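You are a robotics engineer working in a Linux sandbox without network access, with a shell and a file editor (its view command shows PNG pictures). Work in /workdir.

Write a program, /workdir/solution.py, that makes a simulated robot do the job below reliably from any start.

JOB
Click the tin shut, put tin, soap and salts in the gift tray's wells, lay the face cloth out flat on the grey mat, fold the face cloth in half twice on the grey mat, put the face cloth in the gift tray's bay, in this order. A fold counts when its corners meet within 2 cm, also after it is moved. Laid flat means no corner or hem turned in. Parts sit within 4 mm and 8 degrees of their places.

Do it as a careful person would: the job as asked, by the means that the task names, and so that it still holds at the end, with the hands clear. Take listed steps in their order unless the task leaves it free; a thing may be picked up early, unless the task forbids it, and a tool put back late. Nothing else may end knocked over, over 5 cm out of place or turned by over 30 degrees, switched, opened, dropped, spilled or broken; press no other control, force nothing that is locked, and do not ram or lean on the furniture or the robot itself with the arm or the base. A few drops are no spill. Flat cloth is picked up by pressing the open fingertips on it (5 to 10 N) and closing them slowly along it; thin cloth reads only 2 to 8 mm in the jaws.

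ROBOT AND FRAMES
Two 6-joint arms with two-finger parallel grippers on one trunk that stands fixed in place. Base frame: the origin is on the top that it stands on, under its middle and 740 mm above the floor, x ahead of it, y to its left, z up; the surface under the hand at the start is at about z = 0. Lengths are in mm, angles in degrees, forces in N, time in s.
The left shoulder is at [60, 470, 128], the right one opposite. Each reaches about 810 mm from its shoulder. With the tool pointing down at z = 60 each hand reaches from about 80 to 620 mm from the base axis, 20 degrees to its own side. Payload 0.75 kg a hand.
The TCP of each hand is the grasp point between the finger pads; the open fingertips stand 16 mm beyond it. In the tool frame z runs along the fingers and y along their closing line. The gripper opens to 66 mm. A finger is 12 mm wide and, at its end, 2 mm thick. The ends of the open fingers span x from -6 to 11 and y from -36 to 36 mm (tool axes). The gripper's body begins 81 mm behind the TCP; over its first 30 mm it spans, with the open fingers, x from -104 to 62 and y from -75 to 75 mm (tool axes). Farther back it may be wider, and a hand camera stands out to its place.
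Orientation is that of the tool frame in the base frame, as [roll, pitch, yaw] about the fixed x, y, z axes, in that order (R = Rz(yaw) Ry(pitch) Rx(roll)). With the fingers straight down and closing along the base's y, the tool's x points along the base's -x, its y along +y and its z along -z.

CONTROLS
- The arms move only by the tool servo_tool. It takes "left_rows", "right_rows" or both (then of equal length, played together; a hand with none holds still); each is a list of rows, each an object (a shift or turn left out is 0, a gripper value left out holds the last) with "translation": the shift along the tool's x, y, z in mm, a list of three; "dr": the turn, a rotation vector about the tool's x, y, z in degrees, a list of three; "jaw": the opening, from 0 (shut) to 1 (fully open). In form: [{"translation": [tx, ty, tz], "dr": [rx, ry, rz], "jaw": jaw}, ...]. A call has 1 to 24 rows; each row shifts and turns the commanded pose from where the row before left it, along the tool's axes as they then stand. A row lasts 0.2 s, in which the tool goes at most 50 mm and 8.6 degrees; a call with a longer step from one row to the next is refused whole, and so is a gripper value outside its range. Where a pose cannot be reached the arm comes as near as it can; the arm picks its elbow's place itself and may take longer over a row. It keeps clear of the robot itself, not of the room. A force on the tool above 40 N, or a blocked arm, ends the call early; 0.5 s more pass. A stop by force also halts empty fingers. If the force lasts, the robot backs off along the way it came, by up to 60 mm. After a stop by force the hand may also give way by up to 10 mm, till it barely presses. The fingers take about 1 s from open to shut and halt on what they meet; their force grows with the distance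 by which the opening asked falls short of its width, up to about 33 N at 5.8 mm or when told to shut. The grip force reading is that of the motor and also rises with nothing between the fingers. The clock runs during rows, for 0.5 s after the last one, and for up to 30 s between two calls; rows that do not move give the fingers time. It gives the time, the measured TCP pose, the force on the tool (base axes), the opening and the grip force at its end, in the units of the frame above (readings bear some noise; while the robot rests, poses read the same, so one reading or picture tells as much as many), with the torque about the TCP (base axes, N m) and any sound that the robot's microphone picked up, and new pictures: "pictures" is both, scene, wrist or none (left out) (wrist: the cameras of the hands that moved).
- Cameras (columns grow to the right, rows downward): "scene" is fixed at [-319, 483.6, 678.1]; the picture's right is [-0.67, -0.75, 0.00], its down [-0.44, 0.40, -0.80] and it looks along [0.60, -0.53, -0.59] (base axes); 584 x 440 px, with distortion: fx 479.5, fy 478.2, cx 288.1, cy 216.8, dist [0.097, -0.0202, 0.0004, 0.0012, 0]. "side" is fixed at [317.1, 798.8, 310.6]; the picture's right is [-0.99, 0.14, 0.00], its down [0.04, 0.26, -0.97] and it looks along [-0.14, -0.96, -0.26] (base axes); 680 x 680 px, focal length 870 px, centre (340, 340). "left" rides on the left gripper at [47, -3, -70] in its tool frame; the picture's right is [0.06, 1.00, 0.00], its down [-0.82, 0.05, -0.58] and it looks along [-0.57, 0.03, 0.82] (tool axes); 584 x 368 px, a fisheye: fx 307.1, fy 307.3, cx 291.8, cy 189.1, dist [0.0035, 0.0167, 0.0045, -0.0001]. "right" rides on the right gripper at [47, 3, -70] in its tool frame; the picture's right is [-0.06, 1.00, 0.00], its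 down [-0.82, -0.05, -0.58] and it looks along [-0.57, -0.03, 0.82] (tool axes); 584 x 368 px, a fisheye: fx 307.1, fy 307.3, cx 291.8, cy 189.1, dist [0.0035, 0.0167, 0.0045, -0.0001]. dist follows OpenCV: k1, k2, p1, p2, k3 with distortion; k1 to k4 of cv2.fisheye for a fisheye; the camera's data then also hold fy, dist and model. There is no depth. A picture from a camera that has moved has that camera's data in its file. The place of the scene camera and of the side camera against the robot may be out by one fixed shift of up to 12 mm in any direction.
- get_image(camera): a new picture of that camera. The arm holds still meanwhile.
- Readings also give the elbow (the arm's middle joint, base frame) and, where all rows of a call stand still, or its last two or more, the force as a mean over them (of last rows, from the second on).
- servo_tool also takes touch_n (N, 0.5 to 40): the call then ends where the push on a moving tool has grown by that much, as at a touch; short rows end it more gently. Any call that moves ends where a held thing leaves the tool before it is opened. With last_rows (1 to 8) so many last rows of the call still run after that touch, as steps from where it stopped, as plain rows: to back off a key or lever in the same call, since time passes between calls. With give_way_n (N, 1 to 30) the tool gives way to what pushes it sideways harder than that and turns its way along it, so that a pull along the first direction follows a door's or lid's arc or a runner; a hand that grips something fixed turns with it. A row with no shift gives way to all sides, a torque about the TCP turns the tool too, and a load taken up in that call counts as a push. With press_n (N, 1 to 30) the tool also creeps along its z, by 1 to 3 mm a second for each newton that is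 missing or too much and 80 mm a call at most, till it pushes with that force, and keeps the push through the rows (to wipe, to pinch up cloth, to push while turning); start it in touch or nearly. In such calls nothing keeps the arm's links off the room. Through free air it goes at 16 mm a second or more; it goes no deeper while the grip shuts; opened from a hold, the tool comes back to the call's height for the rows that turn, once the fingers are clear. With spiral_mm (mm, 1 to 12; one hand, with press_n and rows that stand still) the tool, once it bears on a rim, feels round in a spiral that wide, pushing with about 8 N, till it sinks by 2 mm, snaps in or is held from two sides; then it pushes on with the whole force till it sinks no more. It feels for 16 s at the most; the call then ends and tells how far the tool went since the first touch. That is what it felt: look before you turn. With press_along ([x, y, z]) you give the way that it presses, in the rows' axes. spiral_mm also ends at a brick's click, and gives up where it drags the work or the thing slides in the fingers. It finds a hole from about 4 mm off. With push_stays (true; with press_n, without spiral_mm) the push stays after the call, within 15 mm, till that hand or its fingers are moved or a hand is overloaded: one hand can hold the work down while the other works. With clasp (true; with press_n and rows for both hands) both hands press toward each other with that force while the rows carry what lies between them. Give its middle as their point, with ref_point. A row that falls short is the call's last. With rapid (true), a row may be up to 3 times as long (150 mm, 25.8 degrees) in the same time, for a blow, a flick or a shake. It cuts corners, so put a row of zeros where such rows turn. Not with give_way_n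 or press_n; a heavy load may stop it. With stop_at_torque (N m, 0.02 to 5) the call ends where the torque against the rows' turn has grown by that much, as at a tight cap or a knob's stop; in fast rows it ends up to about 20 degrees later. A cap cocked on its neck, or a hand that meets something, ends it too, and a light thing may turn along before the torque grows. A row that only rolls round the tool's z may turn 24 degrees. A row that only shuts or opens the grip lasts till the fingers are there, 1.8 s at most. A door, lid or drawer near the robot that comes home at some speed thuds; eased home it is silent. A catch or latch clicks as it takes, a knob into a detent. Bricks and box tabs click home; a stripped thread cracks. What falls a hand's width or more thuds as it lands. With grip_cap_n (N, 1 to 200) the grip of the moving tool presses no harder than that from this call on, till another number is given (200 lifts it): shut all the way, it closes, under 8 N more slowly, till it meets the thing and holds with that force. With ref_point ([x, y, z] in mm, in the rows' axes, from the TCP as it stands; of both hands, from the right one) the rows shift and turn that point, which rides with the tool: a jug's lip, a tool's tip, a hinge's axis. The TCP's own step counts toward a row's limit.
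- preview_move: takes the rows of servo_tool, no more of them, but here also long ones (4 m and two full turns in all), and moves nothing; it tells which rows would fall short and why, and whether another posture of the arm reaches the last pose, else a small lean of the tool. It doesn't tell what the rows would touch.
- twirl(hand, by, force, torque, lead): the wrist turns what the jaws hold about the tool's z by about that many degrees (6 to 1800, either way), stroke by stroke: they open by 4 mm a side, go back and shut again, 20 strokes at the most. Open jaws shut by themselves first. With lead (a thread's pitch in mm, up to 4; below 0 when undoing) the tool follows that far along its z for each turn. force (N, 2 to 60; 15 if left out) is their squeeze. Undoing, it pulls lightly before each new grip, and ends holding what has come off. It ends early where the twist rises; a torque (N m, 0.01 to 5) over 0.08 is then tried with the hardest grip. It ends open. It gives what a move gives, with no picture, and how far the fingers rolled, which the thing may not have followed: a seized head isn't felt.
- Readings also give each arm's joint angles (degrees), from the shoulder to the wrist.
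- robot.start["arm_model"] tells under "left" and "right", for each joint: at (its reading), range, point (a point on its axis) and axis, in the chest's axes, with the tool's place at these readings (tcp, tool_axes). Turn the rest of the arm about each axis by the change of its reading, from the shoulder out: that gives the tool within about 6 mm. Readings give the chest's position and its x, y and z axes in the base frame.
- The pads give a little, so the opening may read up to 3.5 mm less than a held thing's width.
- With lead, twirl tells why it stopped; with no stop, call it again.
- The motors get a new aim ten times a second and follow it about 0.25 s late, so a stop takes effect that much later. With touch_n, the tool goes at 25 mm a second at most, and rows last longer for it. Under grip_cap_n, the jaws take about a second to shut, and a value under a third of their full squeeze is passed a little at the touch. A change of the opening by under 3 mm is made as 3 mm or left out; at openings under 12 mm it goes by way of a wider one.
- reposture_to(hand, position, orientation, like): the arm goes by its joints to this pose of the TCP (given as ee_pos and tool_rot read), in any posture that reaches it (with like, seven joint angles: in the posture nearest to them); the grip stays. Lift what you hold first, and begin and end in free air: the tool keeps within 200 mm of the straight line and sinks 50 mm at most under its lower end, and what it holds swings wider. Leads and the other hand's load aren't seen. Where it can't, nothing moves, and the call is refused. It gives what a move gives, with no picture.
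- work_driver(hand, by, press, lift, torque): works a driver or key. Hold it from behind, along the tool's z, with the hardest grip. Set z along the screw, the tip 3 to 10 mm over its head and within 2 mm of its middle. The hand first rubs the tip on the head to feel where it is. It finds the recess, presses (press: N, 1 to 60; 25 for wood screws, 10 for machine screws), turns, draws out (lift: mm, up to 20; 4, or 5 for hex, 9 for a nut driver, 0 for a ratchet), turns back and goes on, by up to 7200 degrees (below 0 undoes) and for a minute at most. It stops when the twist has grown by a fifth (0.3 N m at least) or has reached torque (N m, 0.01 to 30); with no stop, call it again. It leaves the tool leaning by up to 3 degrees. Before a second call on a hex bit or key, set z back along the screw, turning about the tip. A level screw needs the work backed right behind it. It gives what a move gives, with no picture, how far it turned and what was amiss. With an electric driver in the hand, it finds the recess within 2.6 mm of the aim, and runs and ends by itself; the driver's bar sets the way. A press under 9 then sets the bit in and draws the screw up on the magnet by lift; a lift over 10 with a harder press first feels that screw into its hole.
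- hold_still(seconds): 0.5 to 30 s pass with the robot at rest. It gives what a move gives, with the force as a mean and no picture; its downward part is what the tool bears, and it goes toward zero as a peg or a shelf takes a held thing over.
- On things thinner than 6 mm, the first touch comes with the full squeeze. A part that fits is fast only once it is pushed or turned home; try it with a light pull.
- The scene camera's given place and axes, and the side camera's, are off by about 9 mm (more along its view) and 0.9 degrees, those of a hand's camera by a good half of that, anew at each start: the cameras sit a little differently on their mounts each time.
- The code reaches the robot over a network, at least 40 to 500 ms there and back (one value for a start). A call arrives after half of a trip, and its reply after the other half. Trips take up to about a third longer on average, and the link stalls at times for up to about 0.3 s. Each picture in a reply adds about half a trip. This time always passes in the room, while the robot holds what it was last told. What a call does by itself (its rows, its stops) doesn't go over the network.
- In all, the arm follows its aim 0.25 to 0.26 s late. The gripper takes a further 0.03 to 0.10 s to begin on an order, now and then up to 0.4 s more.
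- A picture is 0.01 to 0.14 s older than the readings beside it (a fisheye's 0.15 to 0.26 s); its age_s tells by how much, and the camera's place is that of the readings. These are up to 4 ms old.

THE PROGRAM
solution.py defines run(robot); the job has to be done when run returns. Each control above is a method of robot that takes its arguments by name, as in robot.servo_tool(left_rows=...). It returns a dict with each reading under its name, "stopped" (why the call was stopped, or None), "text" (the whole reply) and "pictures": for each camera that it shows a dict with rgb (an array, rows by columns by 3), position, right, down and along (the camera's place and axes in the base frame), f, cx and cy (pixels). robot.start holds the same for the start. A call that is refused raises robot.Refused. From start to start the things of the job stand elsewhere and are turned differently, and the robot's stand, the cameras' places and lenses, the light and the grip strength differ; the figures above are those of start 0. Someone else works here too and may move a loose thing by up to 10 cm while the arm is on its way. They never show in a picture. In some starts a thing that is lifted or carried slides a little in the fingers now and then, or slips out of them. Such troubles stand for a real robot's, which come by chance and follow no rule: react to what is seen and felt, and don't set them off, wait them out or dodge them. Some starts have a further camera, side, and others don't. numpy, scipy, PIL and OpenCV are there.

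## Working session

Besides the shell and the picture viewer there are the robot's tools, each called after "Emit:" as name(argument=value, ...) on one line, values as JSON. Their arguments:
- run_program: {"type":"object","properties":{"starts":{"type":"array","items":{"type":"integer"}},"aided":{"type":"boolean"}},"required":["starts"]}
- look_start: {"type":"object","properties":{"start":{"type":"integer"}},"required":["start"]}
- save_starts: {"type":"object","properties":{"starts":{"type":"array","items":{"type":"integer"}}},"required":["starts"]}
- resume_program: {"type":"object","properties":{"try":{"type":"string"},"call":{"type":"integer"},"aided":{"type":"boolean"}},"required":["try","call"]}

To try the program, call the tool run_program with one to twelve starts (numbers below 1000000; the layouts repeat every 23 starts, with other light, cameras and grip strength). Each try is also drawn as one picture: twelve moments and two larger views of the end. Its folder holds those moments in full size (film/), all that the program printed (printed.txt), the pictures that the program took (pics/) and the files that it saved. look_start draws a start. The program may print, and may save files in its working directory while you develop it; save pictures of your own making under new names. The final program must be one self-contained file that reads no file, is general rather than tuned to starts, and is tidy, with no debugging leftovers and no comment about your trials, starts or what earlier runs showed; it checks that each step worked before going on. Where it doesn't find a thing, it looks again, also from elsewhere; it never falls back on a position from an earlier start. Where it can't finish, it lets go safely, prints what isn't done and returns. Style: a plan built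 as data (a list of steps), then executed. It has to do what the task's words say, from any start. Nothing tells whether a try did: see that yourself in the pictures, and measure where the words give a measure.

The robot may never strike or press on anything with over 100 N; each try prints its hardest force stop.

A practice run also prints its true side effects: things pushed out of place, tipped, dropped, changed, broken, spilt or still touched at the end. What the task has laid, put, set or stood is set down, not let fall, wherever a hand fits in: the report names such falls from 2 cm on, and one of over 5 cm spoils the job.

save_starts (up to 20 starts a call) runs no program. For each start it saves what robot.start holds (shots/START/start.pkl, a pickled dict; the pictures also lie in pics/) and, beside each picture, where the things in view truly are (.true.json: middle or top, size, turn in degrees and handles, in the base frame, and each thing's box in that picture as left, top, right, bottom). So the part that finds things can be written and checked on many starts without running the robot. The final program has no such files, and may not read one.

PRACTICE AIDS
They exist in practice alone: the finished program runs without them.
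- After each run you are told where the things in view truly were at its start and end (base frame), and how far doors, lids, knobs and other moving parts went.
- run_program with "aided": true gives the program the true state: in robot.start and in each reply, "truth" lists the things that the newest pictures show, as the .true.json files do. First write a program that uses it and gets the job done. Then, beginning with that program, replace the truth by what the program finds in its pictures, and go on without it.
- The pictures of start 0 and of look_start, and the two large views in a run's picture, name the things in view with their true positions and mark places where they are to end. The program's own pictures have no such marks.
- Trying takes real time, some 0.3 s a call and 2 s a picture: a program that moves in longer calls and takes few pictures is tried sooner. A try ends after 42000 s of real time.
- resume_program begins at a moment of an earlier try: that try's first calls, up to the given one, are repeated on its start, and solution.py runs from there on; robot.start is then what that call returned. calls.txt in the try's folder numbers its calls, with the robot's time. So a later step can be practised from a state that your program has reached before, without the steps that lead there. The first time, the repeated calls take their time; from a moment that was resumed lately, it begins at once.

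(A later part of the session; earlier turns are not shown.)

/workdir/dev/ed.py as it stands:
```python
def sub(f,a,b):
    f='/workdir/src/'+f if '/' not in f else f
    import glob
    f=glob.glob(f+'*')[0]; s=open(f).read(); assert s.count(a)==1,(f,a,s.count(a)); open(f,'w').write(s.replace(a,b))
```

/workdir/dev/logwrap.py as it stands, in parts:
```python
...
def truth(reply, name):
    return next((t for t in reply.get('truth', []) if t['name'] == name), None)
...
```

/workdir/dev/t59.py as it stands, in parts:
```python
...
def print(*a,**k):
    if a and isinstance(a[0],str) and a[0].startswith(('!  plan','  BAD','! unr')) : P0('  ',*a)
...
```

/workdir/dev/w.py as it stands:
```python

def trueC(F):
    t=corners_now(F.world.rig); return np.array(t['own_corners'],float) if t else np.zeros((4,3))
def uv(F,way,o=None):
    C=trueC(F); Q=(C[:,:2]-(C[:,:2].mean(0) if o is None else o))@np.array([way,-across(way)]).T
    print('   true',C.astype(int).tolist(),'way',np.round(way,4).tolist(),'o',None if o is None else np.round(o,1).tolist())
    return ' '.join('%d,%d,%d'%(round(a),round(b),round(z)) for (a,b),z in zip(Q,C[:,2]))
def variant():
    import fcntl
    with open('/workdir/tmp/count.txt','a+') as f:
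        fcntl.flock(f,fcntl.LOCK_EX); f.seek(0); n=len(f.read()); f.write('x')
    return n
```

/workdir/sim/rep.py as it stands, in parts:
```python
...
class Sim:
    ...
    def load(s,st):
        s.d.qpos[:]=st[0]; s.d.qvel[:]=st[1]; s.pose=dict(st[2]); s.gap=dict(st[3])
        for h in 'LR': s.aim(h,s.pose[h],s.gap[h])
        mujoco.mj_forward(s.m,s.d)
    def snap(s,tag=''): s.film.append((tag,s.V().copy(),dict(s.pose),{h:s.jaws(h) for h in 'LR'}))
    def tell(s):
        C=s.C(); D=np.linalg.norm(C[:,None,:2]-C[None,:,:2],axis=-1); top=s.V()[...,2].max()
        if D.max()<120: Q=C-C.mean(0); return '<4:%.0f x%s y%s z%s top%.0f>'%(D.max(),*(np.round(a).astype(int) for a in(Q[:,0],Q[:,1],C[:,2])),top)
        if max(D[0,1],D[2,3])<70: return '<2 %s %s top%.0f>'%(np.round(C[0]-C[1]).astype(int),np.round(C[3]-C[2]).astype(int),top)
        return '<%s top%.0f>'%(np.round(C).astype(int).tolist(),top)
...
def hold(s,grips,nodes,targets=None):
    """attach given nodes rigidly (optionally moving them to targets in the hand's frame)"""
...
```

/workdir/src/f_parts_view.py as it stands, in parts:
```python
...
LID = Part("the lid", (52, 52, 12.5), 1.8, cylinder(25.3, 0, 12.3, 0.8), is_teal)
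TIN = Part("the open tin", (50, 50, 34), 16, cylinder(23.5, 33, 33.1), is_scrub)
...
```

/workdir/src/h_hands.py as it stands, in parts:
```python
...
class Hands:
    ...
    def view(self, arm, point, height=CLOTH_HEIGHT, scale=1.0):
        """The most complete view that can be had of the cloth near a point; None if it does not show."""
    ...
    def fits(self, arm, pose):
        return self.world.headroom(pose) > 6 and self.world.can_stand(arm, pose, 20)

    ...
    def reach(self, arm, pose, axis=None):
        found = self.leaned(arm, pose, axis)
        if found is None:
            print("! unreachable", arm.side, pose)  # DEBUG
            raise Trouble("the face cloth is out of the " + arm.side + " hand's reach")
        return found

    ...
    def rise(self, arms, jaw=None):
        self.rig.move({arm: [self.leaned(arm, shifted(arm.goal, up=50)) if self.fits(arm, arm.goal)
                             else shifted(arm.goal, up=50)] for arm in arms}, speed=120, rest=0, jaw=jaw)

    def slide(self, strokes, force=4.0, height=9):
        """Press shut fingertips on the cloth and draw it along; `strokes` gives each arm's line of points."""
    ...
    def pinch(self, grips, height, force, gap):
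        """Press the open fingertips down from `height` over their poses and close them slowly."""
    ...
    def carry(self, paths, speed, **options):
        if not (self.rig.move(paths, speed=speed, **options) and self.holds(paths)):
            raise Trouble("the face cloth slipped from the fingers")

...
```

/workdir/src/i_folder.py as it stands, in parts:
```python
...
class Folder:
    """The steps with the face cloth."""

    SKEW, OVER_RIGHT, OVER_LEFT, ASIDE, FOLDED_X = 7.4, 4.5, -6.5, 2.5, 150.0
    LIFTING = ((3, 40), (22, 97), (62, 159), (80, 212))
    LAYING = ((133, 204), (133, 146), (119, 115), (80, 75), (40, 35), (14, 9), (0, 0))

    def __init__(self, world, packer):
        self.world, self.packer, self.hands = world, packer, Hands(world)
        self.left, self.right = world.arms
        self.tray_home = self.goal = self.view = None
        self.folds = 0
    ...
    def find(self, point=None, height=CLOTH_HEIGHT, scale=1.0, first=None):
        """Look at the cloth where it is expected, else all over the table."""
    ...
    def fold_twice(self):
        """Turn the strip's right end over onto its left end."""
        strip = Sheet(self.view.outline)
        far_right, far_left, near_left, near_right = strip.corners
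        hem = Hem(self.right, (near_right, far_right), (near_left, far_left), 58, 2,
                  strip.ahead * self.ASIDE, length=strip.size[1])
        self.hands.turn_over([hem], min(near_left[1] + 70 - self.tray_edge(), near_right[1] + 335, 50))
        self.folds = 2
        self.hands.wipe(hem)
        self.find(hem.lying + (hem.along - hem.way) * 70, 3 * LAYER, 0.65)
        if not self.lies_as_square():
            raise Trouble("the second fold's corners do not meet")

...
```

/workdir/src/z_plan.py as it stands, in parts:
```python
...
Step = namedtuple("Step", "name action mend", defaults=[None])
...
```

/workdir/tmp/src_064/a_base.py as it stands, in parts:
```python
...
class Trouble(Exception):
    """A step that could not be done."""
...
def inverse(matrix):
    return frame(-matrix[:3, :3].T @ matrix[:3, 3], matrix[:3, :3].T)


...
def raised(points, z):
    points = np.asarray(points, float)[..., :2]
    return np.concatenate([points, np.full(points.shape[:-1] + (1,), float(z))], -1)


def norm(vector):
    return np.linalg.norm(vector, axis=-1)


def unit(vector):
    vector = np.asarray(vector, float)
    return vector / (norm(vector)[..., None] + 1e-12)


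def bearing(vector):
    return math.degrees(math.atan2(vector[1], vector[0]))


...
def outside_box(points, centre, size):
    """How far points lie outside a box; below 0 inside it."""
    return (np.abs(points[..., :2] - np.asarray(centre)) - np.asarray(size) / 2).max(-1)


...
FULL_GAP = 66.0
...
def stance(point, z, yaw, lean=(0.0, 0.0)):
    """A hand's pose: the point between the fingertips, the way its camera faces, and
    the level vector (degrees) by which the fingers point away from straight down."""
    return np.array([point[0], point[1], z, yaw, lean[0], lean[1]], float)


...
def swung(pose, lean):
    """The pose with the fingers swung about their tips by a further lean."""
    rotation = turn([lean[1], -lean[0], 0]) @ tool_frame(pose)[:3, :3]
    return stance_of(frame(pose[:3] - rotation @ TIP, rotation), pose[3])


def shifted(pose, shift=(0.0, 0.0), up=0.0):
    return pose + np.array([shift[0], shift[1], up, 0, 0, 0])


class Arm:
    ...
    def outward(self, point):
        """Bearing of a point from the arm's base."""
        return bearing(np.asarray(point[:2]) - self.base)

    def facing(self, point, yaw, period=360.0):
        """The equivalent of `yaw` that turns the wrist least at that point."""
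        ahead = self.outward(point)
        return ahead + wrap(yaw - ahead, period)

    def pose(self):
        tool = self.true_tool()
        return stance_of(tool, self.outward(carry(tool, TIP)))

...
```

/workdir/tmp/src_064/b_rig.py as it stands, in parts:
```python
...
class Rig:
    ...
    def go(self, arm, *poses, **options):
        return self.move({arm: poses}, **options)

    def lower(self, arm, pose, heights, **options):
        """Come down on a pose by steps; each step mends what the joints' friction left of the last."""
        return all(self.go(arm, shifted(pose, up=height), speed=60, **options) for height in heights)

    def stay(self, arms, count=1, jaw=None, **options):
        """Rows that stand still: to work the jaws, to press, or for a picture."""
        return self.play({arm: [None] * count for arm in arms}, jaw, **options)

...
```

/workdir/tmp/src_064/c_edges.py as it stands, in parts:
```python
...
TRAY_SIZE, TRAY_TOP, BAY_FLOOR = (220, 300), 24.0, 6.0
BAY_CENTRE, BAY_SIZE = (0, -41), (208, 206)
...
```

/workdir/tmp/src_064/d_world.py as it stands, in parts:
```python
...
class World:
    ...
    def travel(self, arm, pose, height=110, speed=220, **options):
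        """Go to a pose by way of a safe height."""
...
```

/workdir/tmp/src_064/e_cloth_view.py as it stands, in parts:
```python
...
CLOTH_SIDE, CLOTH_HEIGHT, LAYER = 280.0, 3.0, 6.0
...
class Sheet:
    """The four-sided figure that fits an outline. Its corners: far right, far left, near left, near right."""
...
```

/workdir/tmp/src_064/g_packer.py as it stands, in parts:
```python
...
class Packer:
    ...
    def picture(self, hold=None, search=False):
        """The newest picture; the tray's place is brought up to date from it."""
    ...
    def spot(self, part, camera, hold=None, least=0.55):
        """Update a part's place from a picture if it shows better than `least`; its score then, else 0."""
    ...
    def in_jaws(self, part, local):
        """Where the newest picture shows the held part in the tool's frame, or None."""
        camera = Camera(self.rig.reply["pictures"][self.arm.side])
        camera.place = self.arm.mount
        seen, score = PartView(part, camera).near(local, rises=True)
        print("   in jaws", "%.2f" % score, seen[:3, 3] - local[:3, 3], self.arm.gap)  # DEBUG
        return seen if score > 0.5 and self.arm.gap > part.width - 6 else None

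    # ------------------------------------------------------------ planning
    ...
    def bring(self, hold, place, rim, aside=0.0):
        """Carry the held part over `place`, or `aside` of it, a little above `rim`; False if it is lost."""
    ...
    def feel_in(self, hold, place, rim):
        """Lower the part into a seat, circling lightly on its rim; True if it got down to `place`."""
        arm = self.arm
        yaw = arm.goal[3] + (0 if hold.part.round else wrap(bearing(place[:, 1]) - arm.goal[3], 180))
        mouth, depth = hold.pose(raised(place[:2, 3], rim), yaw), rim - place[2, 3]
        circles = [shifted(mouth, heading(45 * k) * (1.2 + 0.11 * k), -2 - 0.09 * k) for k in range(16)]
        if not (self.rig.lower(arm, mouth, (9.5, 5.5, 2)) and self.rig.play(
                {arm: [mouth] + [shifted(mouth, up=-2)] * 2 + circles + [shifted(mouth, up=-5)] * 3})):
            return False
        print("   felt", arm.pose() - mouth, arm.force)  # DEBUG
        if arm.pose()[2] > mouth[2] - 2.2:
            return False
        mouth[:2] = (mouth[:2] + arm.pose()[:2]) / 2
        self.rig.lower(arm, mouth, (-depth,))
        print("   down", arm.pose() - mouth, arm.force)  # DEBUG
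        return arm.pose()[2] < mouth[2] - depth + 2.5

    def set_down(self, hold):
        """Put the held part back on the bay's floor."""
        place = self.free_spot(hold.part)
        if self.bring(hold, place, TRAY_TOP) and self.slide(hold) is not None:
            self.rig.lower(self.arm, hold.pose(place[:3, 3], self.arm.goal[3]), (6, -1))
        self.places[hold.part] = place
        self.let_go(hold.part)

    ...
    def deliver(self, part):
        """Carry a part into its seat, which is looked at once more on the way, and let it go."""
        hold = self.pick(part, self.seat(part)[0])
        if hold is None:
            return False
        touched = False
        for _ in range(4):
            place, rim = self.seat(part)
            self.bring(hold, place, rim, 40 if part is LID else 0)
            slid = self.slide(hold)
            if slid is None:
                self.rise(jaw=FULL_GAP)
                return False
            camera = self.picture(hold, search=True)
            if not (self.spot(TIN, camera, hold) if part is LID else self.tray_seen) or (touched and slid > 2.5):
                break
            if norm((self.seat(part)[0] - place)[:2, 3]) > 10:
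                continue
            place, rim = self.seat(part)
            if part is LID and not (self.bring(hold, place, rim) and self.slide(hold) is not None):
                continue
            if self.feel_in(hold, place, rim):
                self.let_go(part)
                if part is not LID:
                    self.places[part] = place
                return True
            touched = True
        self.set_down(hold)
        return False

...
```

```bash
cd /workdir
cat > tmp/ed1.py <<'E'
exec(open('/workdir/dev/ed.py').read())
sub('g_','''        return seen if score > 0.5 and self.arm.gap > part.width - 6 else None
''','''        return seen if score > 0.5 and self.grips(part) else None

    def grips(self, part):
        return self.arm.gap > part.width - 6
''')
sub('g_','''        self.rig.lower(arm, mouth, (-depth,))
''','''        if depth > 14 and not (self.rig.lower(arm, mouth, (-8,)) and arm.force[2] < 6.5 and arm.pose()[2] < mouth[2] - 5):
            return False
        print("   half", arm.pose() - mouth, arm.force)  # DEBUG
        self.rig.lower(arm, mouth, (-depth,))
''')
sub('g_','''        if self.bring(hold, place, TRAY_TOP) and self.slide(hold) is not None:
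            self.rig.lower(self.arm, hold.pose(place[:3, 3], self.arm.goal[3]), (6, -1))
''','''        if self.bring(hold, place, TRAY_TOP) and self.grips(hold.part):
            self.slide(hold)
            self.rig.lower(self.arm, hold.pose(place[:3, 3], self.arm.goal[3]), (6, -1))
''')
sub('g_','''            if slid is None:
                self.rise(jaw=FULL_GAP)
                return False
            camera = self.picture(hold, search=True)
            if not (self.spot(TIN, camera, hold) if part is LID else self.tray_seen) or (touched and slid > 2.5):
                break
''','''            if not self.grips(part):
                self.rise(jaw=FULL_GAP)
                return False
            if slid is None or (touched and slid > 2.5):
                break
            camera = self.picture(hold, search=True)
            if not (self.spot(TIN, camera, hold) if part is LID else self.tray_seen):
                break
''')
sub('i_','7.4, 4.5, -6.5, 2.5, 150.0','8.7, 6.5, -4.5, -2.0, 150.0')
sub('i_','(near_left, far_left), 58, 2,','(near_left, far_left), 50, 2,')
E
python3 tmp/ed1.py; sed -n 1,250p src/d_world.py | grep -n -E "def |^[A-Z_, ]+ =" ; sed -n '/def headroom/,/def rest_pose/p' src/d_world.py; cat dev/build.sh; cat dev/t51.py
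```

```text
5:HAND_POINTS = np.array([[x, y, z] for x, y, z in (
10:def room_for_hand(pose, bases):
20:def room_between(first, second):
30:    def __init__(self, arm, thing, fit, play):
41:    def __init__(self, rig):
48:    def tray(self):
52:    def mat(self):
55:    def can_stand(self, arm, pose, room=15):
58:    def headroom(self, pose):
65:    def rest_pose(self, arm):
70:    def park(self, arm, **options):
77:    def within_reach(self, arm, pose):
82:    def travel(self, arm, pose, height=110, speed=220, **options):
92:    def vantage(self, arm, target, distance, twist, tilt, aim):
107:    def camera(self, arm):
115:    def look(self, arm, target, distance, twist, tilt, aim=30):
126:    def clear_for(self, thing, camera):
133:    def level(self, place):
136:    def discover(self, arm, thing, spots, part):
153:    def note(self, arm, thing, fit):
157:    def sight(self, arm, thing, camera):
167:    def follow_tray(self, camera, hidden=False, search=False):
183:    def sight_fingers(self, arm, camera):
189:    def adjust(self):
194:        def unpack(values):
201:        def misses(values):
225:    def survey(self):
    def headroom(self, pose):
        """How far the hand's body stays above the tray and the filled wells."""
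        points = carry(inverse(self.tray) @ tool_frame(pose), HAND_POINTS[2:])
        tops = np.where(outside_box(points, (0, 0), TRAY_SIZE) < 12, TRAY_TOP, 0.0)
        tops[outside_box(points, (0, TIN_WELL[1]), (186, 60)) < 18] = 68
        return (points[:, 2] - tops).min()

    def rest_pose(self, arm):
#!/bin/bash
# usage: build.sh [experiment file]   (with logging wrapper)
cd /workdir
if [ -n "$1" ]; then cat src/[a-y]_*.py dev/cals.py "$@" dev/logwrap.py > solution.py; else cat src/[a-z]_*.py dev/logwrap.py > solution.py; fi
python3 -c "import ast;ast.parse(open('solution.py').read())"
import sys,re,glob,numpy as np
exec(open('/workdir/dev/t48.py').read().split('import os')[0])
R=[]
for run in sys.argv[1:]:
  for d in sorted(glob.glob('/workdir/runs/%03d_*'%int(run)),key=lambda d:int(d.split('start')[1])):
    T=[l[1:].strip() for l in open(d+'/trace.txt') if l.startswith('!')]; m=0
    for i,l in enumerate(T):
        if l.startswith('op '):
            m+=1; name=l.split()[1]
            try: a,tk,la,b=(four(x) for x in T[i:i+4]); D=b[1]-a[1]
            except Exception: R.append((name,99,'%-8s %3s/%d %s'%(name,d.split('start')[1],m,[x[:40] for x in T[i+1:i+4]]))); continue
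            ch=np.linalg.norm(D[:,None,:2]-D[None,:,:2],axis=-1).max()
            R.append((name,ch,'%-8s %3s/%d %2d>%2d ch%3.0f |ac%s|%4s%s%s|dal%s|dac%s|z%s'%(name,d.split('start')[1],m,a[0],b[0],ch,f(a[1][:,1]),T[i+1].split()[1],re.search(r'\[.*?\]',T[i+1])[0].replace('.',''),f(tk[1][:,2]),f(D[:,0]),f(D[:,1]),f(b[1][:,2]))))
for r in sorted(R,key=lambda r:r[0]): print(r[2])
for n in sorted({r[0] for r in R}): c=[r[1] for r in R if r[0]==n]; print(n,len(c),'median %.0f'%np.median(c),np.sort(c).round())
```

```bash
cd /workdir; cat > dev/e29.py <<'E'

def trayc(F):
    t=truth(F.world.rig.reply,'gift tray') or truth(F.world.rig.robot.get_image(camera='scene'),'gift tray')
    return np.round(t['centre'][:2] if 'centre' in t else t['middle'][:2]).astype(int)
def axes(F):
    sq=Sheet(F.view.outline); C=trueC(F); K=np.roll(sq.corners,2-int(norm(sq.corners-C[:,:2].mean(0)).argmin()),0)
    return K,unit(K[2]-K[3]+K[1]-K[0]),unit(K[1]-K[2]+K[0]-K[3])
def look(F): F.find(carry(F.world.tray,raised(BAY_CENTRE,0))[:2],BAY_FLOOR+3*LAYER,0.65,F.left)
def back(F,mode,length=35):
    K,al,ac=axes(F); d=unit(K[0]-K[2]); arm,rig,H=F.left,F.world.rig,F.hands; a=K[0]-d*36; b=a+d*length
    before=trueC(F)[:,:2].mean(0); print('   pre',tell(F,al)); t0=trayc(F)
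    if mode=='press': H.slide({arm:(a,b)},force=2,height=BAY_FLOOR+33)
    else:
        p=H.reach(arm,stance(a,0,arm.outward(a))); F.world.travel(arm,shifted(p,up=75),jaw=0,rest=0)
        rig.lower(arm,p,(50,mode+6,mode)); z=arm.pose()[2]; f=arm.force[2]
        rig.go(arm,shifted(p,d*length,mode),speed=40); print('   at',z,f,arm.pose()[2],arm.force); H.rise([arm])
    print('!  back',mode,tell(F,al),'mv%.0f'%((trueC(F)[:,:2].mean(0)-before)@d),trayc(F)-t0)
def again(F,mode):
    look(F); K,al,ac=axes(F); arm,W,H=F.left,F.world,F.hands; d=unit(K[0]-K[2]); grip=None
    point=K[2]-al*31+ac*19
    for tilt,flip in product(sorted(range(-28,29,4),key=abs),(0,180)):
        p=swung(stance(point,BAY_FLOOR,arm.facing(point,bearing(-al)+flip),-al*tilt),ac*13)
        if grip is None and H.fits(arm,p) and H.fits(arm,shifted(p,up=60)): grip=p
    if grip is None: raise Trouble('no grip')
    room=-outside_box(carry(inverse(W.tray),raised(point-ac*33,0)),BAY_CENTRE,BAY_SIZE)
    if room<6: raise Trouble('no room %.0f'%room)
    print('   pre',tell(F,al)); W.travel(arm,shifted(grip,up=60),jaw=FULL_GAP,rest=0); H.pinch({arm:grip},14,6,FULL_GAP)
    print('   took',arm.gap,tell(F,al))
    end=shifted(grip,carry(W.tray,raised(BAY_CENTRE,0))[:2]-K.mean(0)+ac*15-d*17,13)
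    off={'base':0,'push':-25,'drag':30}[mode]
    up=[H.reach(arm,shifted(grip,d*r,z)) for r,z in F.LIFTING]
    down=[H.reach(arm,shifted(end,d*(r+off),z)) for r,z in F.LAYING]
    if off: down+=[H.reach(arm,shifted(end,d*off,-4)),H.reach(arm,shifted(end,up=-4))]
    H.carry({arm:up+down},90); print('   laid',arm.gap,tell(F,al))
    W.rig.stay([arm],5,jaw=FULL_GAP); H.rise([arm]); print('!  again',mode,tell(F,al)); look(F)
_plan=plan
def plan(W):
    steps=_plan(W); F=steps[6].action.__self__; n=variant(); print('! V',n)
    for k,name in ((6,'lay_flat'),(7,'fold_once'),(8,'fold_twice'),(9,'pack')):
        def wrapped(k=k,f=getattr(F,name)): snap(F,str(k)); f()
        setattr(F,name,wrapped); steps[k]=steps[k]._replace(action=wrapped)
    way=F.way_into_bay; F.way_into_bay=lambda g,d,m:way(g,d,m+d*17)
    M=('press',29,33)
    def extra():
        snap(F,'10'); back(F,M[n%3])
        for k in (1,2):
            again(F,('push','drag')[(n//3+k)%2]); back(F,M[(n+k)%3])
    return steps[:10]+[Step('extra',extra)]
ECHO=0
E
grep -h '"name"' -A3 shots/0/pics/*scene.true.json | head -20; python3 -c "
import json,glob
print([t for t in json.load(open(glob.glob('/workdir/shots/0/pics/*scene.true.json')[0])) if 'tray' in t['name']] if isinstance(json.load(open(glob.glob('/workdir/shots/0/pics/*scene.true.json')[0])),list) else json.load(open(glob.glob('/workdir/shots/0/pics/*scene.true.json')[0])).keys())"; cat dev/logwrap.py
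```

```text
{"time_s": 0.0, "things": [{"name": "scrub tin", "centre": [314.0, 137.0, 23.0], "size": [50.0, 50.0, 34.0], "yaw": 147.0, "tilt": 0, "foot_top_z": [6.0, 40.0], "box": [194, 269, 221, 297]}, {"name": "soap bar", "centre": [282.0, 269.0, 20.0], "size": [40.0, 60.0, 28.0], "yaw": 139.0, "tilt": 0, "foot_top_z": [6.0, 34.0], "box": [137, 315, 176, 340]}, {"name": "bath salt tube", "centre": [228.0, 189.0, 37.0], "size": [25.0, 25.0, 62.0], "yaw": 147.0, "tilt": 0, "foot_top_z": [6.0, 68.0], "box": [201, 299, 218, 332]}, {"name": "tin lid", "centre": [364.0, 220.0, 12.0], "size": [52.0, 52.0, 12.0], "yaw": 147.0, "tilt": 0, "foot_top_z": [6.0, 19.0], "box": [145, 282, 173, 305]}, {"name": "face cloth", "centre": [283.0, -546.0, 22.0], "corners": [[188.0, -594.0, 5.0], [314.0, -646.0, 25.0], [316.0, -409.0, 3.0], [234.0, -437.0, 30.0]], "top_z": 60.0, "own_corners": [[252.0, -615.0, 6.0], [335.0, -558.0, 3.0], [316.0, -409.0, 3.0], [188.0, -594.0, 5.0]], "lies_open": 0.33, "box": [379, 154, 453, 200]}, {"name": "grey mat", "top": [185.0, -160.0, 0.0], "size": [360.0, 380.0], "yaw": 90.0}, {"name": "gift tray's bay", "top": [300.0, 209.0, 6.0], "size": [208.0, 206.0], "yaw": 147.0}, {"name": "gift tray", "centre": [278.0, 174.0, 12.0], "size": [220.0, 300.0, 24.0], "yaw": 147.0, "tilt": 0, "foot_top_z": [0.0, 24.0], "box": [112, 257, 288, 369]}]}
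dict_keys(['time_s', 'things'])


import pickle as _pickle, time as _time
np.set_printoptions(suppress=True, linewidth=200, precision=1)
class _Log:
    def __init__(s, robot):
        s._r = robot; s.start = robot.start; s.Refused = robot.Refused; s.n = 0
        s.f = open('log.pkl', 'wb'); s.t0 = _time.time(); s.note(dict(name='start', kw={}, out=robot.start))
    def note(s, rec):
        _pickle.dump(rec, s.f); s.f.flush()
    def __getattr__(s, name):
        def call(**kw):
            out = getattr(s._r, name)(**kw); s.n += 1; s._last = out
            s.note(dict(name=name, kw=kw, out=out, wall=_time.time() - s.t0))
            if name != 'preview_move' and 'time_s' in out:
                line = '#%d t%.1f w%.0f' % (s.n, out['time_s'], _time.time() - s.t0)
                for h in ('left', 'right'):
                    if h + '_rows' in kw:
                        line += ' %s %s F%s g%.1f/%.0f' % (h[0].upper(), np.array(out[h + '_ee_pos']), np.array(out[h + '_ft_force']).round(0), out[h + '_finger_gap'], out[h + '_grasp_force'])
                extra = [l for l in out['text'].split('\n') if l and not l.startswith(('time_s', 'left_', 'right_', 'chest', 'left joints', 'right joints'))]
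                print(line, list(out.get('pictures') or {}) or '', ' | '.join(extra)[:260], flush=True)
            else:
                print('#%d' % s.n, name, kw.get('camera', ''), flush=True)
            return out
        return call
def truth(reply, name):
    return next((t for t in reply.get('truth', []) if t['name'] == name), None)
_run = run
def run(robot):
    import sys, traceback
    real = sys.stdout; sys.stdout = open('trace.txt', 'w', buffering=1); log = _Log(robot)
    try:
        return _run(log)
    except BaseException:
        traceback.print_exc(file=sys.stdout); raise
    finally:
        sys.stdout.close(); sys.stdout = real
        print('wall %.0f s' % (_time.time() - log.t0), '|', ' / '.join(l.strip() for l in open('trace.txt') if l.startswith('!'))[:int(globals().get("ECHO",1500))])
```

```bash
cd /workdir; : > tmp/count.txt; dev/build.sh dev/tell.py dev/w.py dev/snap.py src/z_plan.py dev/e29.py; python3 -c "
import ast;exec(open('solution.py').read());print('ok')"
```

```text
ok
```

Emit:
run_program(starts=[207,208,209,210,211,212,213,214,216,217,218,219], aided=true)

```text
start 207: the program ran to its end; ended at 690 s after 280 calls; force stops 0; side effects: none; picture: runs/067_start207/film.png
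truly, at the start (base frame, mm): scrub tin middle [314.0, 137.0, 23.0], turned 147.0 degrees; soap bar middle [282.0, 269.0, 20.0], turned 139.0 degrees; bath salt tube middle [228.0, 189.0, 37.0], turned 147.0 degrees; tin lid middle [364.0, 220.0, 12.0], turned 147.0 degrees; face cloth middle [283.0, -546.0, 22.0], its own corners [[252.0, -615.0, 6.0], [335.0, -558.0, 3.0], [316.0, -410.0, 3.0], [188.0, -594.0, 5.0]], 33% lying open; grey mat top [185.0, -160.0, 0.0], turned 90.0 degrees; gift tray's bay top [300.0, 209.0, 6.0], turned 147.0 degrees; gift tray middle [278.0, 174.0, 12.0], turned 147.0 degrees; cotton bud pot middle [675.0, -430.0, 48.0], turned -75.0 degrees
truly, at the end (base frame, mm): scrub tin middle [278.0, 48.0, 29.0], turned 144.0 degrees; soap bar middle [214.0, 91.0, 28.0], turned 147.0 degrees; bath salt tube middle [157.0, 126.0, 37.0], turned 147.0 degrees; tin lid middle [278.0, 48.0, 44.0], turned 147.0 degrees; face cloth middle [297.0, 236.0, 20.0], its own corners [[305.0, 321.0, 33.0], [308.0, 328.0, 29.0], [302.0, 327.0, 22.0], [286.0, 325.0, 9.0]], 27% lying open; grey mat top [185.0, -160.0, 0.0], turned 90.0 degrees; gift tray's bay top [300.0, 209.0, 6.0], turned 147.0 degrees; gift tray middle [278.0, 174.0, 12.0], turned 147.0 degrees; cotton bud pot middle [675.0, -430.0, 48.0], turned -75.0 degrees
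wall 1744 s |

start 208: the program ran to its end; ended at 530 s after 212 calls; force stops 0; side effects: none; picture: runs/067_start208/film.png
truly, at the start (base frame, mm): scrub tin middle [242.0, 86.0, 23.0], turned 88.0 degrees; soap bar middle [340.0, 181.0, 20.0], turned 80.0 degrees; bath salt tube middle [244.0, 186.0, 37.0], turned 88.0 degrees; tin lid middle [339.0, 85.0, 12.0], turned 88.0 degrees; face cloth middle [306.0, -437.0, 22.0], its own corners [[272.0, -508.0, 3.0], [355.0, -454.0, 3.0], [352.0, -302.0, 3.0], [208.0, -481.0, 4.0]], 33% lying open; grey mat top [185.0, -110.0, 0.0], turned 90.0 degrees; gift tray's bay top [297.0, 134.0, 6.0], turned 88.0 degrees; gift tray middle [256.0, 136.0, 12.0], turned 88.0 degrees; cotton bud pot middle [675.0, -380.0, 48.0], turned -75.0 degrees; jar candle middle [665.0, -500.0, 45.0], turned -100.0 degrees
truly, at the end (base frame, mm): scrub tin middle [148.0, 73.0, 29.0], turned 86.0 degrees; soap bar middle [150.0, 146.0, 28.0], turned 88.0 degrees; bath salt tube middle [152.0, 217.0, 37.0], turned 87.0 degrees; tin lid middle [148.0, 73.0, 44.0], turned 88.0 degrees; face cloth middle [283.0, 139.0, 18.0], its own corners [[243.0, 220.0, 25.0], [231.0, 224.0, 14.0], [243.0, 222.0, 10.0], [225.0, 204.0, 9.0]], 26% lying open; grey mat top [185.0, -110.0, 0.0], turned 90.0 degrees; gift tray's bay top [297.0, 134.0, 6.0], turned 88.0 degrees; gift tray middle [256.0, 136.0, 12.0], turned 88.0 degrees; cotton bud pot middle [675.0, -380.0, 48.0], turned -75.0 degrees; jar candle middle [665.0, -500.0, 45.0], turned -100.0 degrees
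wall 1225 s |

start 209: the program ran to its end; ended at 591 s after 270 calls; force stops 0; side effects: none; picture: runs/067_start209/film.png
truly, at the start (base frame, mm): scrub tin middle [237.0, 244.0, 23.0], turned 31.0 degrees; soap bar middle [369.0, 215.0, 20.0], turned 23.0 degrees; bath salt tube middle [322.0, 298.0, 37.0], turned 31.0 degrees; tin lid middle [289.0, 162.0, 12.0], turned 31.0 degrees; face cloth middle [350.0, -419.0, 20.0], its own corners [[304.0, -480.0, 3.0], [398.0, -448.0, 3.0], [419.0, -292.0, 3.0], [246.0, -448.0, 4.0]], 35% lying open; grey mat top [185.0, -110.0, 0.0], turned 90.0 degrees; gift tray's bay top [307.0, 225.0, 6.0], turned 31.0 degrees; gift tray middle [286.0, 260.0, 12.0], turned 31.0 degrees
truly, at the end (base frame, mm): scrub tin middle [173.0, 317.0, 29.0], turned 26.0 degrees; soap bar middle [237.0, 355.0, 28.0], turned 32.0 degrees; bath salt tube middle [296.0, 390.0, 37.0], turned 31.0 degrees; tin lid middle [173.0, 317.0, 44.0], turned 31.0 degrees; face cloth middle [306.0, 221.0, 18.0], its own corners [[259.0, 298.0, 30.0], [256.0, 309.0, 19.0], [258.0, 300.0, 12.0], [256.0, 287.0, 9.0]], 27% lying open; grey mat top [185.0, -110.0, 0.0], turned 90.0 degrees; gift tray's bay top [307.0, 225.0, 6.0], turned 31.0 degrees; gift tray middle [286.0, 260.0, 12.0], turned 31.0 degrees; cotton bud pot middle [675.0, -380.0, 48.0], turned -75.0 degrees; jar candle middle [665.0, -500.0, 45.0], turned -100.0 degrees
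wall 1534 s |

start 210: the program ran to its end; ended at 677 s after 264 calls; force stops 0; side effects: none; picture: runs/067_start210/film.png
truly, at the start (base frame, mm): scrub tin middle [267.0, 243.0, 23.0], turned -96.0 degrees; soap bar middle [164.0, 155.0, 20.0], turned -104.0 degrees; bath salt tube middle [259.0, 143.0, 37.0], turned -96.0 degrees; tin lid middle [170.0, 250.0, 12.0], turned -96.0 degrees; face cloth middle [283.0, -552.0, 21.0], its own corners [[271.0, -627.0, 5.0], [336.0, -551.0, 3.0], [284.0, -411.0, 3.0], [194.0, -623.0, 4.0]], 34% lying open; grey mat top [185.0, -210.0, 0.0], turned 90.0 degrees; gift tray's bay top [209.0, 198.0, 6.0], turned -96.0 degrees; gift tray middle [250.0, 194.0, 12.0], turned -96.0 degrees; cotton bud pot middle [675.0, -480.0, 48.0], turned -75.0 degrees
truly, at the end (base frame, mm): scrub tin middle [363.0, 250.0, 29.0], turned -96.0 degrees; soap bar middle [354.0, 177.0, 28.0], turned -96.0 degrees; bath salt tube middle [347.0, 108.0, 37.0], turned -96.0 degrees; tin lid middle [363.0, 250.0, 44.0], turned -97.0 degrees; face cloth middle [209.0, 221.0, 24.0], its own corners [[138.0, 295.0, 26.0], [151.0, 310.0, 35.0], [152.0, 306.0, 23.0], [170.0, 117.0, 10.0]], 29% lying open; grey mat top [185.0, -210.0, 0.0], turned 90.0 degrees; gift tray's bay top [209.0, 198.0, 6.0], turned -96.0 degrees; gift tray middle [250.0, 194.0, 12.0], turned -96.0 degrees
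wall 1737 s |

start 211: the program ran to its end; ended at 435 s after 204 calls; force stops 0; side effects: none; picture: runs/067_start211/film.png
truly, at the start (base frame, mm): scrub tin middle [204.0, 263.0, 23.0], turned -86.0 degrees; soap bar middle [118.0, 158.0, 20.0], turned -94.0 degrees; bath salt tube middle [213.0, 163.0, 37.0], turned -86.0 degrees; tin lid middle [108.0, 254.0, 12.0], turned -86.0 degrees; face cloth middle [310.0, -505.0, 20.0], its own corners [[286.0, -575.0, 4.0], [364.0, -515.0, 3.0], [335.0, -363.0, 3.0], [205.0, -560.0, 4.0]], 35% lying open; grey mat top [185.0, -210.0, 0.0], turned 90.0 degrees; gift tray's bay top [155.0, 209.0, 6.0], turned -86.0 degrees; gift tray middle [196.0, 212.0, 12.0], turned -86.0 degrees
truly, at the end (base frame, mm): scrub tin middle [296.0, 288.0, 29.0], turned -90.0 degrees; soap bar middle [300.0, 214.0, 28.0], turned -86.0 degrees; bath salt tube middle [307.0, 145.0, 37.0], turned -85.0 degrees; tin lid middle [296.0, 288.0, 44.0], turned -86.0 degrees; face cloth middle [142.0, 215.0, 21.0], its own corners [[63.0, 270.0, 37.0], [70.0, 285.0, 19.0], [85.0, 276.0, 19.0], [87.0, 269.0, 15.0]], 27% lying open; grey mat top [185.0, -210.0, 0.0], turned 90.0 degrees; gift tray's bay top [155.0, 210.0, 6.0], turned -86.0 degrees; gift tray middle [196.0, 213.0, 12.0], turned -86.0 degrees; cotton bud pot middle [675.0, -480.0, 48.0], turned -75.0 degrees
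wall 1012 s |

start 212: the program ran to its end; ended at 662 s after 283 calls; force stops 0; side effects: none; picture: runs/067_start212/film.png
truly, at the start (base frame, mm): scrub tin middle [288.0, 172.0, 23.0], turned 105.0 degrees; soap bar middle [354.0, 290.0, 20.0], turned 97.0 degrees; bath salt tube middle [261.0, 268.0, 37.0], turned 105.0 degrees; tin lid middle [381.0, 198.0, 12.0], turned 105.0 degrees; face cloth middle [271.0, -333.0, 21.0], its own corners [[260.0, -407.0, 5.0], [327.0, -338.0, 3.0], [285.0, -192.0, 3.0], [179.0, -399.0, 5.0]], 35% lying open; grey mat top [185.0, -60.0, 0.0], turned 90.0 degrees; gift tray's bay top [327.0, 233.0, 6.0], turned 105.0 degrees; gift tray middle [287.0, 223.0, 12.0], turned 105.0 degrees; cotton bud pot middle [675.0, -330.0, 48.0], turned -75.0 degrees
truly, at the end (base frame, mm): scrub tin middle [198.0, 130.0, 29.0], turned 104.0 degrees; soap bar middle [179.0, 200.0, 33.0], turned 105.0 degrees; bath salt tube middle [160.0, 269.0, 37.0], turned 103.0 degrees; tin lid middle [198.0, 130.0, 44.0], turned 106.0 degrees; face cloth middle [334.0, 248.0, 23.0], its own corners [[410.0, 295.0, 48.0], [427.0, 294.0, 43.0], [420.0, 284.0, 35.0], [259.0, 280.0, 9.0]], 30% lying open; grey mat top [185.0, -60.0, 0.0], turned 90.0 degrees; gift tray's bay top [322.0, 233.0, 6.0], turned 105.0 degrees; gift tray middle [282.0, 222.0, 12.0], turned 105.0 degrees; jar candle middle [665.0, -450.0, 45.0], turned -100.0 degrees; cotton bud pot middle [675.0, -330.0, 48.0], turned -75.0 degrees
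wall 1662 s |

start 213: the program ran to its end; ended at 670 s after 281 calls; force stops 0; side effects: none; picture: runs/067_start213/film.png
truly, at the start (base frame, mm): scrub tin middle [285.0, 184.0, 23.0], turned -173.0 degrees; soap bar middle [176.0, 264.0, 20.0], turned 179.0 degrees; bath salt tube middle [186.0, 169.0, 37.0], turned -173.0 degrees; tin lid middle [270.0, 280.0, 12.0], turned -173.0 degrees; face cloth middle [277.0, -406.0, 22.0], its own corners [[248.0, -476.0, 6.0], [328.0, -418.0, 3.0], [301.0, -267.0, 3.0], [179.0, -457.0, 4.0]], 33% lying open; grey mat top [185.0, -110.0, 0.0], turned 90.0 degrees; gift tray's bay top [229.0, 230.0, 6.0], turned -173.0 degrees; gift tray middle [234.0, 189.0, 12.0], turned -173.0 degrees
truly, at the end (base frame, mm): scrub tin middle [315.0, 92.0, 29.0], turned -174.0 degrees; soap bar middle [241.0, 84.0, 28.0], turned -172.0 degrees; bath salt tube middle [172.0, 73.0, 37.0], turned -172.0 degrees; tin lid middle [315.0, 92.0, 44.0], turned -172.0 degrees; face cloth middle [225.0, 231.0, 22.0], its own corners [[190.0, 307.0, 34.0], [178.0, 313.0, 24.0], [175.0, 310.0, 17.0], [162.0, 297.0, 12.0]], 25% lying open; grey mat top [185.0, -110.0, 0.0], turned 90.0 degrees; gift tray's bay top [229.0, 229.0, 6.0], turned -173.0 degrees; gift tray middle [234.0, 189.0, 12.0], turned -173.0 degrees; cotton bud pot middle [675.0, -380.0, 48.0], turned -75.0 degrees; jar candle middle [665.0, -500.0, 45.0], turned -100.0 degrees
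wall 1694 s |

start 214: the program ran to its end; ended at 585 s after 263 calls; force stops 0; side effects: none; picture: runs/067_start214/film.png
truly, at the start (base frame, mm): scrub tin middle [304.0, 177.0, 23.0], turned -175.0 degrees; soap bar middle [198.0, 263.0, 20.0], turned 177.0 degrees; bath salt tube middle [204.0, 167.0, 37.0], turned -175.0 degrees; tin lid middle [294.0, 274.0, 12.0], turned -175.0 degrees; face cloth middle [316.0, -575.0, 21.0], its own corners [[284.0, -648.0, 5.0], [366.0, -592.0, 3.0], [358.0, -439.0, 3.0], [210.0, -613.0, 5.0]], 34% lying open; grey mat top [185.0, -210.0, 0.0], turned 90.0 degrees; gift tray's bay top [250.0, 226.0, 6.0], turned -175.0 degrees; gift tray middle [253.0, 185.0, 12.0], turned -175.0 degrees
truly, at the end (base frame, mm): scrub tin middle [328.0, 86.0, 29.0], turned -179.0 degrees; soap bar middle [255.0, 79.0, 28.0], turned -175.0 degrees; bath salt tube middle [186.0, 73.0, 37.0], turned -177.0 degrees; tin lid middle [328.0, 86.0, 44.0], turned -175.0 degrees; face cloth middle [251.0, 224.0, 20.0], its own corners [[200.0, 300.0, 31.0], [198.0, 308.0, 16.0], [212.0, 306.0, 14.0], [203.0, 295.0, 9.0]], 26% lying open; grey mat top [185.0, -210.0, 0.0], turned 90.0 degrees; gift tray's bay top [250.0, 226.0, 6.0], turned -175.0 degrees; gift tray middle [253.0, 185.0, 12.0], turned -175.0 degrees; cotton bud pot middle [675.0, -480.0, 48.0], turned -75.0 degrees
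wall 1543 s |

start 216: the program ran to its end; ended at 516 s after 252 calls; force stops 0; side effects: none; picture: runs/067_start216/film.png
truly, at the start (base frame, mm): scrub tin middle [299.0, 244.0, 23.0], turned -136.0 degrees; soap bar middle [163.0, 243.0, 20.0], turned -144.0 degrees; bath salt tube middle [229.0, 173.0, 37.0], turned -136.0 degrees; tin lid middle [230.0, 312.0, 12.0], turned -136.0 degrees; face cloth middle [305.0, -537.0, 21.0], its own corners [[285.0, -610.0, 7.0], [361.0, -547.0, 3.0], [327.0, -397.0, 3.0], [213.0, -598.0, 4.0]], 34% lying open; grey mat top [185.0, -210.0, 0.0], turned 90.0 degrees; gift tray's bay top [226.0, 247.0, 6.0], turned -136.0 degrees; gift tray middle [255.0, 218.0, 12.0], turned -136.0 degrees
truly, at the end (base frame, mm): scrub tin middle [377.0, 190.0, 29.0], turned -141.0 degrees; soap bar middle [324.0, 138.0, 28.0], turned -135.0 degrees; bath salt tube middle [276.0, 89.0, 37.0], turned -135.0 degrees; tin lid middle [377.0, 190.0, 44.0], turned -135.0 degrees; face cloth middle [200.0, 254.0, 21.0], its own corners [[125.0, 293.0, 32.0], [121.0, 285.0, 14.0], [129.0, 293.0, 12.0], [119.0, 274.0, 17.0]], 25% lying open; grey mat top [185.0, -210.0, 0.0], turned 90.0 degrees; gift tray's bay top [226.0, 247.0, 6.0], turned -136.0 degrees; gift tray middle [255.0, 218.0, 12.0], turned -136.0 degrees; cotton bud pot middle [675.0, -480.0, 48.0], turned -75.0 degrees
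wall 1360 s |

start 217: the program ran to its end; ended at 633 s after 266 calls; force stops 0; side effects: none; picture: runs/067_start217/film.png
truly, at the start (base frame, mm): scrub tin middle [221.0, 225.0, 23.0], turned -9.0 degrees; soap bar middle [304.0, 118.0, 20.0], turned -17.0 degrees; bath salt tube middle [321.0, 212.0, 37.0], turned -9.0 degrees; tin lid middle [209.0, 129.0, 12.0], turned -9.0 degrees; face cloth middle [302.0, -391.0, 21.0], its own corners [[282.0, -464.0, 8.0], [356.0, -397.0, 3.0], [315.0, -250.0, 3.0], [216.0, -455.0, 5.0]], 33% lying open; grey mat top [185.0, -110.0, 0.0], turned 90.0 degrees; gift tray's bay top [263.0, 165.0, 6.0], turned -9.0 degrees; gift tray middle [269.0, 206.0, 12.0], turned -9.0 degrees; cotton bud pot middle [675.0, -380.0, 48.0], turned -75.0 degrees; jar candle middle [665.0, -500.0, 45.0], turned -100.0 degrees
truly, at the end (base frame, mm): scrub tin middle [217.0, 321.0, 29.0], turned -11.0 degrees; soap bar middle [290.0, 309.0, 28.0], turned -8.0 degrees; bath salt tube middle [359.0, 300.0, 37.0], turned -12.0 degrees; tin lid middle [217.0, 321.0, 44.0], turned -9.0 degrees; face cloth middle [245.0, 183.0, 22.0], its own corners [[211.0, 266.0, 25.0], [201.0, 268.0, 14.0], [215.0, 266.0, 9.0], [214.0, 249.0, 9.0]], 25% lying open; grey mat top [185.0, -110.0, 0.0], turned 90.0 degrees; gift tray's bay top [263.0, 165.0, 6.0], turned -8.0 degrees; gift tray middle [269.0, 206.0, 12.0], turned -8.0 degrees; cotton bud pot middle [675.0, -380.0, 48.0], turned -75.0 degrees
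wall 1640 s |

start 218: the program ran to its end; ended at 411 s after 177 calls; force stops 0; side effects: none; picture: runs/067_start218/film.png
truly, at the start (base frame, mm): scrub tin middle [231.0, 211.0, 23.0], turned -39.0 degrees; soap bar middle [249.0, 76.0, 20.0], turned -47.0 degrees; bath salt tube middle [311.0, 150.0, 37.0], turned -39.0 degrees; tin lid middle [172.0, 134.0, 12.0], turned -39.0 degrees; face cloth middle [285.0, -480.0, 23.0], its own corners [[284.0, -554.0, 6.0], [335.0, -471.0, 3.0], [251.0, -342.0, 3.0], [225.0, -563.0, 4.0]], 31% lying open; grey mat top [185.0, -210.0, 0.0], turned 90.0 degrees; gift tray's bay top [237.0, 138.0, 6.0], turned -39.0 degrees; gift tray middle [263.0, 170.0, 12.0], turned -39.0 degrees
truly, at the end (base frame, mm): scrub tin middle [276.0, 295.0, 29.0], turned -43.0 degrees; soap bar middle [335.0, 249.0, 28.0], turned -38.0 degrees; bath salt tube middle [237.0, 139.0, 37.0], turned -35.0 degrees; tin lid middle [276.0, 295.0, 44.0], turned -38.0 degrees; face cloth middle [285.0, -480.0, 23.0], its own corners [[284.0, -554.0, 6.0], [335.0, -471.0, 3.0], [251.0, -342.0, 3.0], [225.0, -563.0, 4.0]], 31% lying open; grey mat top [185.0, -210.0, 0.0], turned 90.0 degrees; gift tray's bay top [237.0, 138.0, 6.0], turned -39.0 degrees; gift tray middle [263.0, 170.0, 12.0], turned -39.0 degrees; cotton bud pot middle [675.0, -480.0, 48.0], turned -75.0 degrees
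wall 681 s |

start 219: the program ran to its end; ended at 489 s after 226 calls; force stops 0; side effects: none; picture: runs/067_start219/film.png
truly, at the start (base frame, mm): scrub tin middle [222.0, 262.0, 23.0], turned -76.0 degrees; soap bar middle [156.0, 144.0, 20.0], turned -84.0 degrees; bath salt tube middle [249.0, 166.0, 37.0], turned -76.0 degrees; tin lid middle [129.0, 236.0, 12.0], turned -76.0 degrees; face cloth middle [309.0, -542.0, 23.0], its own corners [[299.0, -617.0, 5.0], [358.0, -537.0, 3.0], [291.0, -402.0, 3.0], [230.0, -619.0, 4.0]], 32% lying open; grey mat top [185.0, -210.0, 0.0], turned 90.0 degrees; gift tray's bay top [183.0, 201.0, 6.0], turned -76.0 degrees; gift tray middle [223.0, 211.0, 12.0], turned -76.0 degrees; cotton bud pot middle [675.0, -480.0, 48.0], turned -75.0 degrees
truly, at the end (base frame, mm): scrub tin middle [309.0, 303.0, 29.0], turned -80.0 degrees; soap bar middle [326.0, 232.0, 28.0], turned -75.0 degrees; bath salt tube middle [345.0, 165.0, 37.0], turned -75.0 degrees; tin lid middle [309.0, 303.0, 44.0], turned -76.0 degrees; face cloth middle [155.0, 210.0, 22.0], its own corners [[96.0, 276.0, 27.0], [97.0, 280.0, 16.0], [91.0, 271.0, 13.0], [89.0, 258.0, 16.0]], 25% lying open; grey mat top [185.0, -210.0, 0.0], turned 90.0 degrees; gift tray's bay top [183.0, 201.0, 6.0], turned -75.0 degrees; gift tray middle [223.0, 211.0, 12.0], turned -75.0 degrees; cotton bud pot middle [675.0, -480.0, 48.0], turned -75.0 degrees
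wall 1304 s |
```

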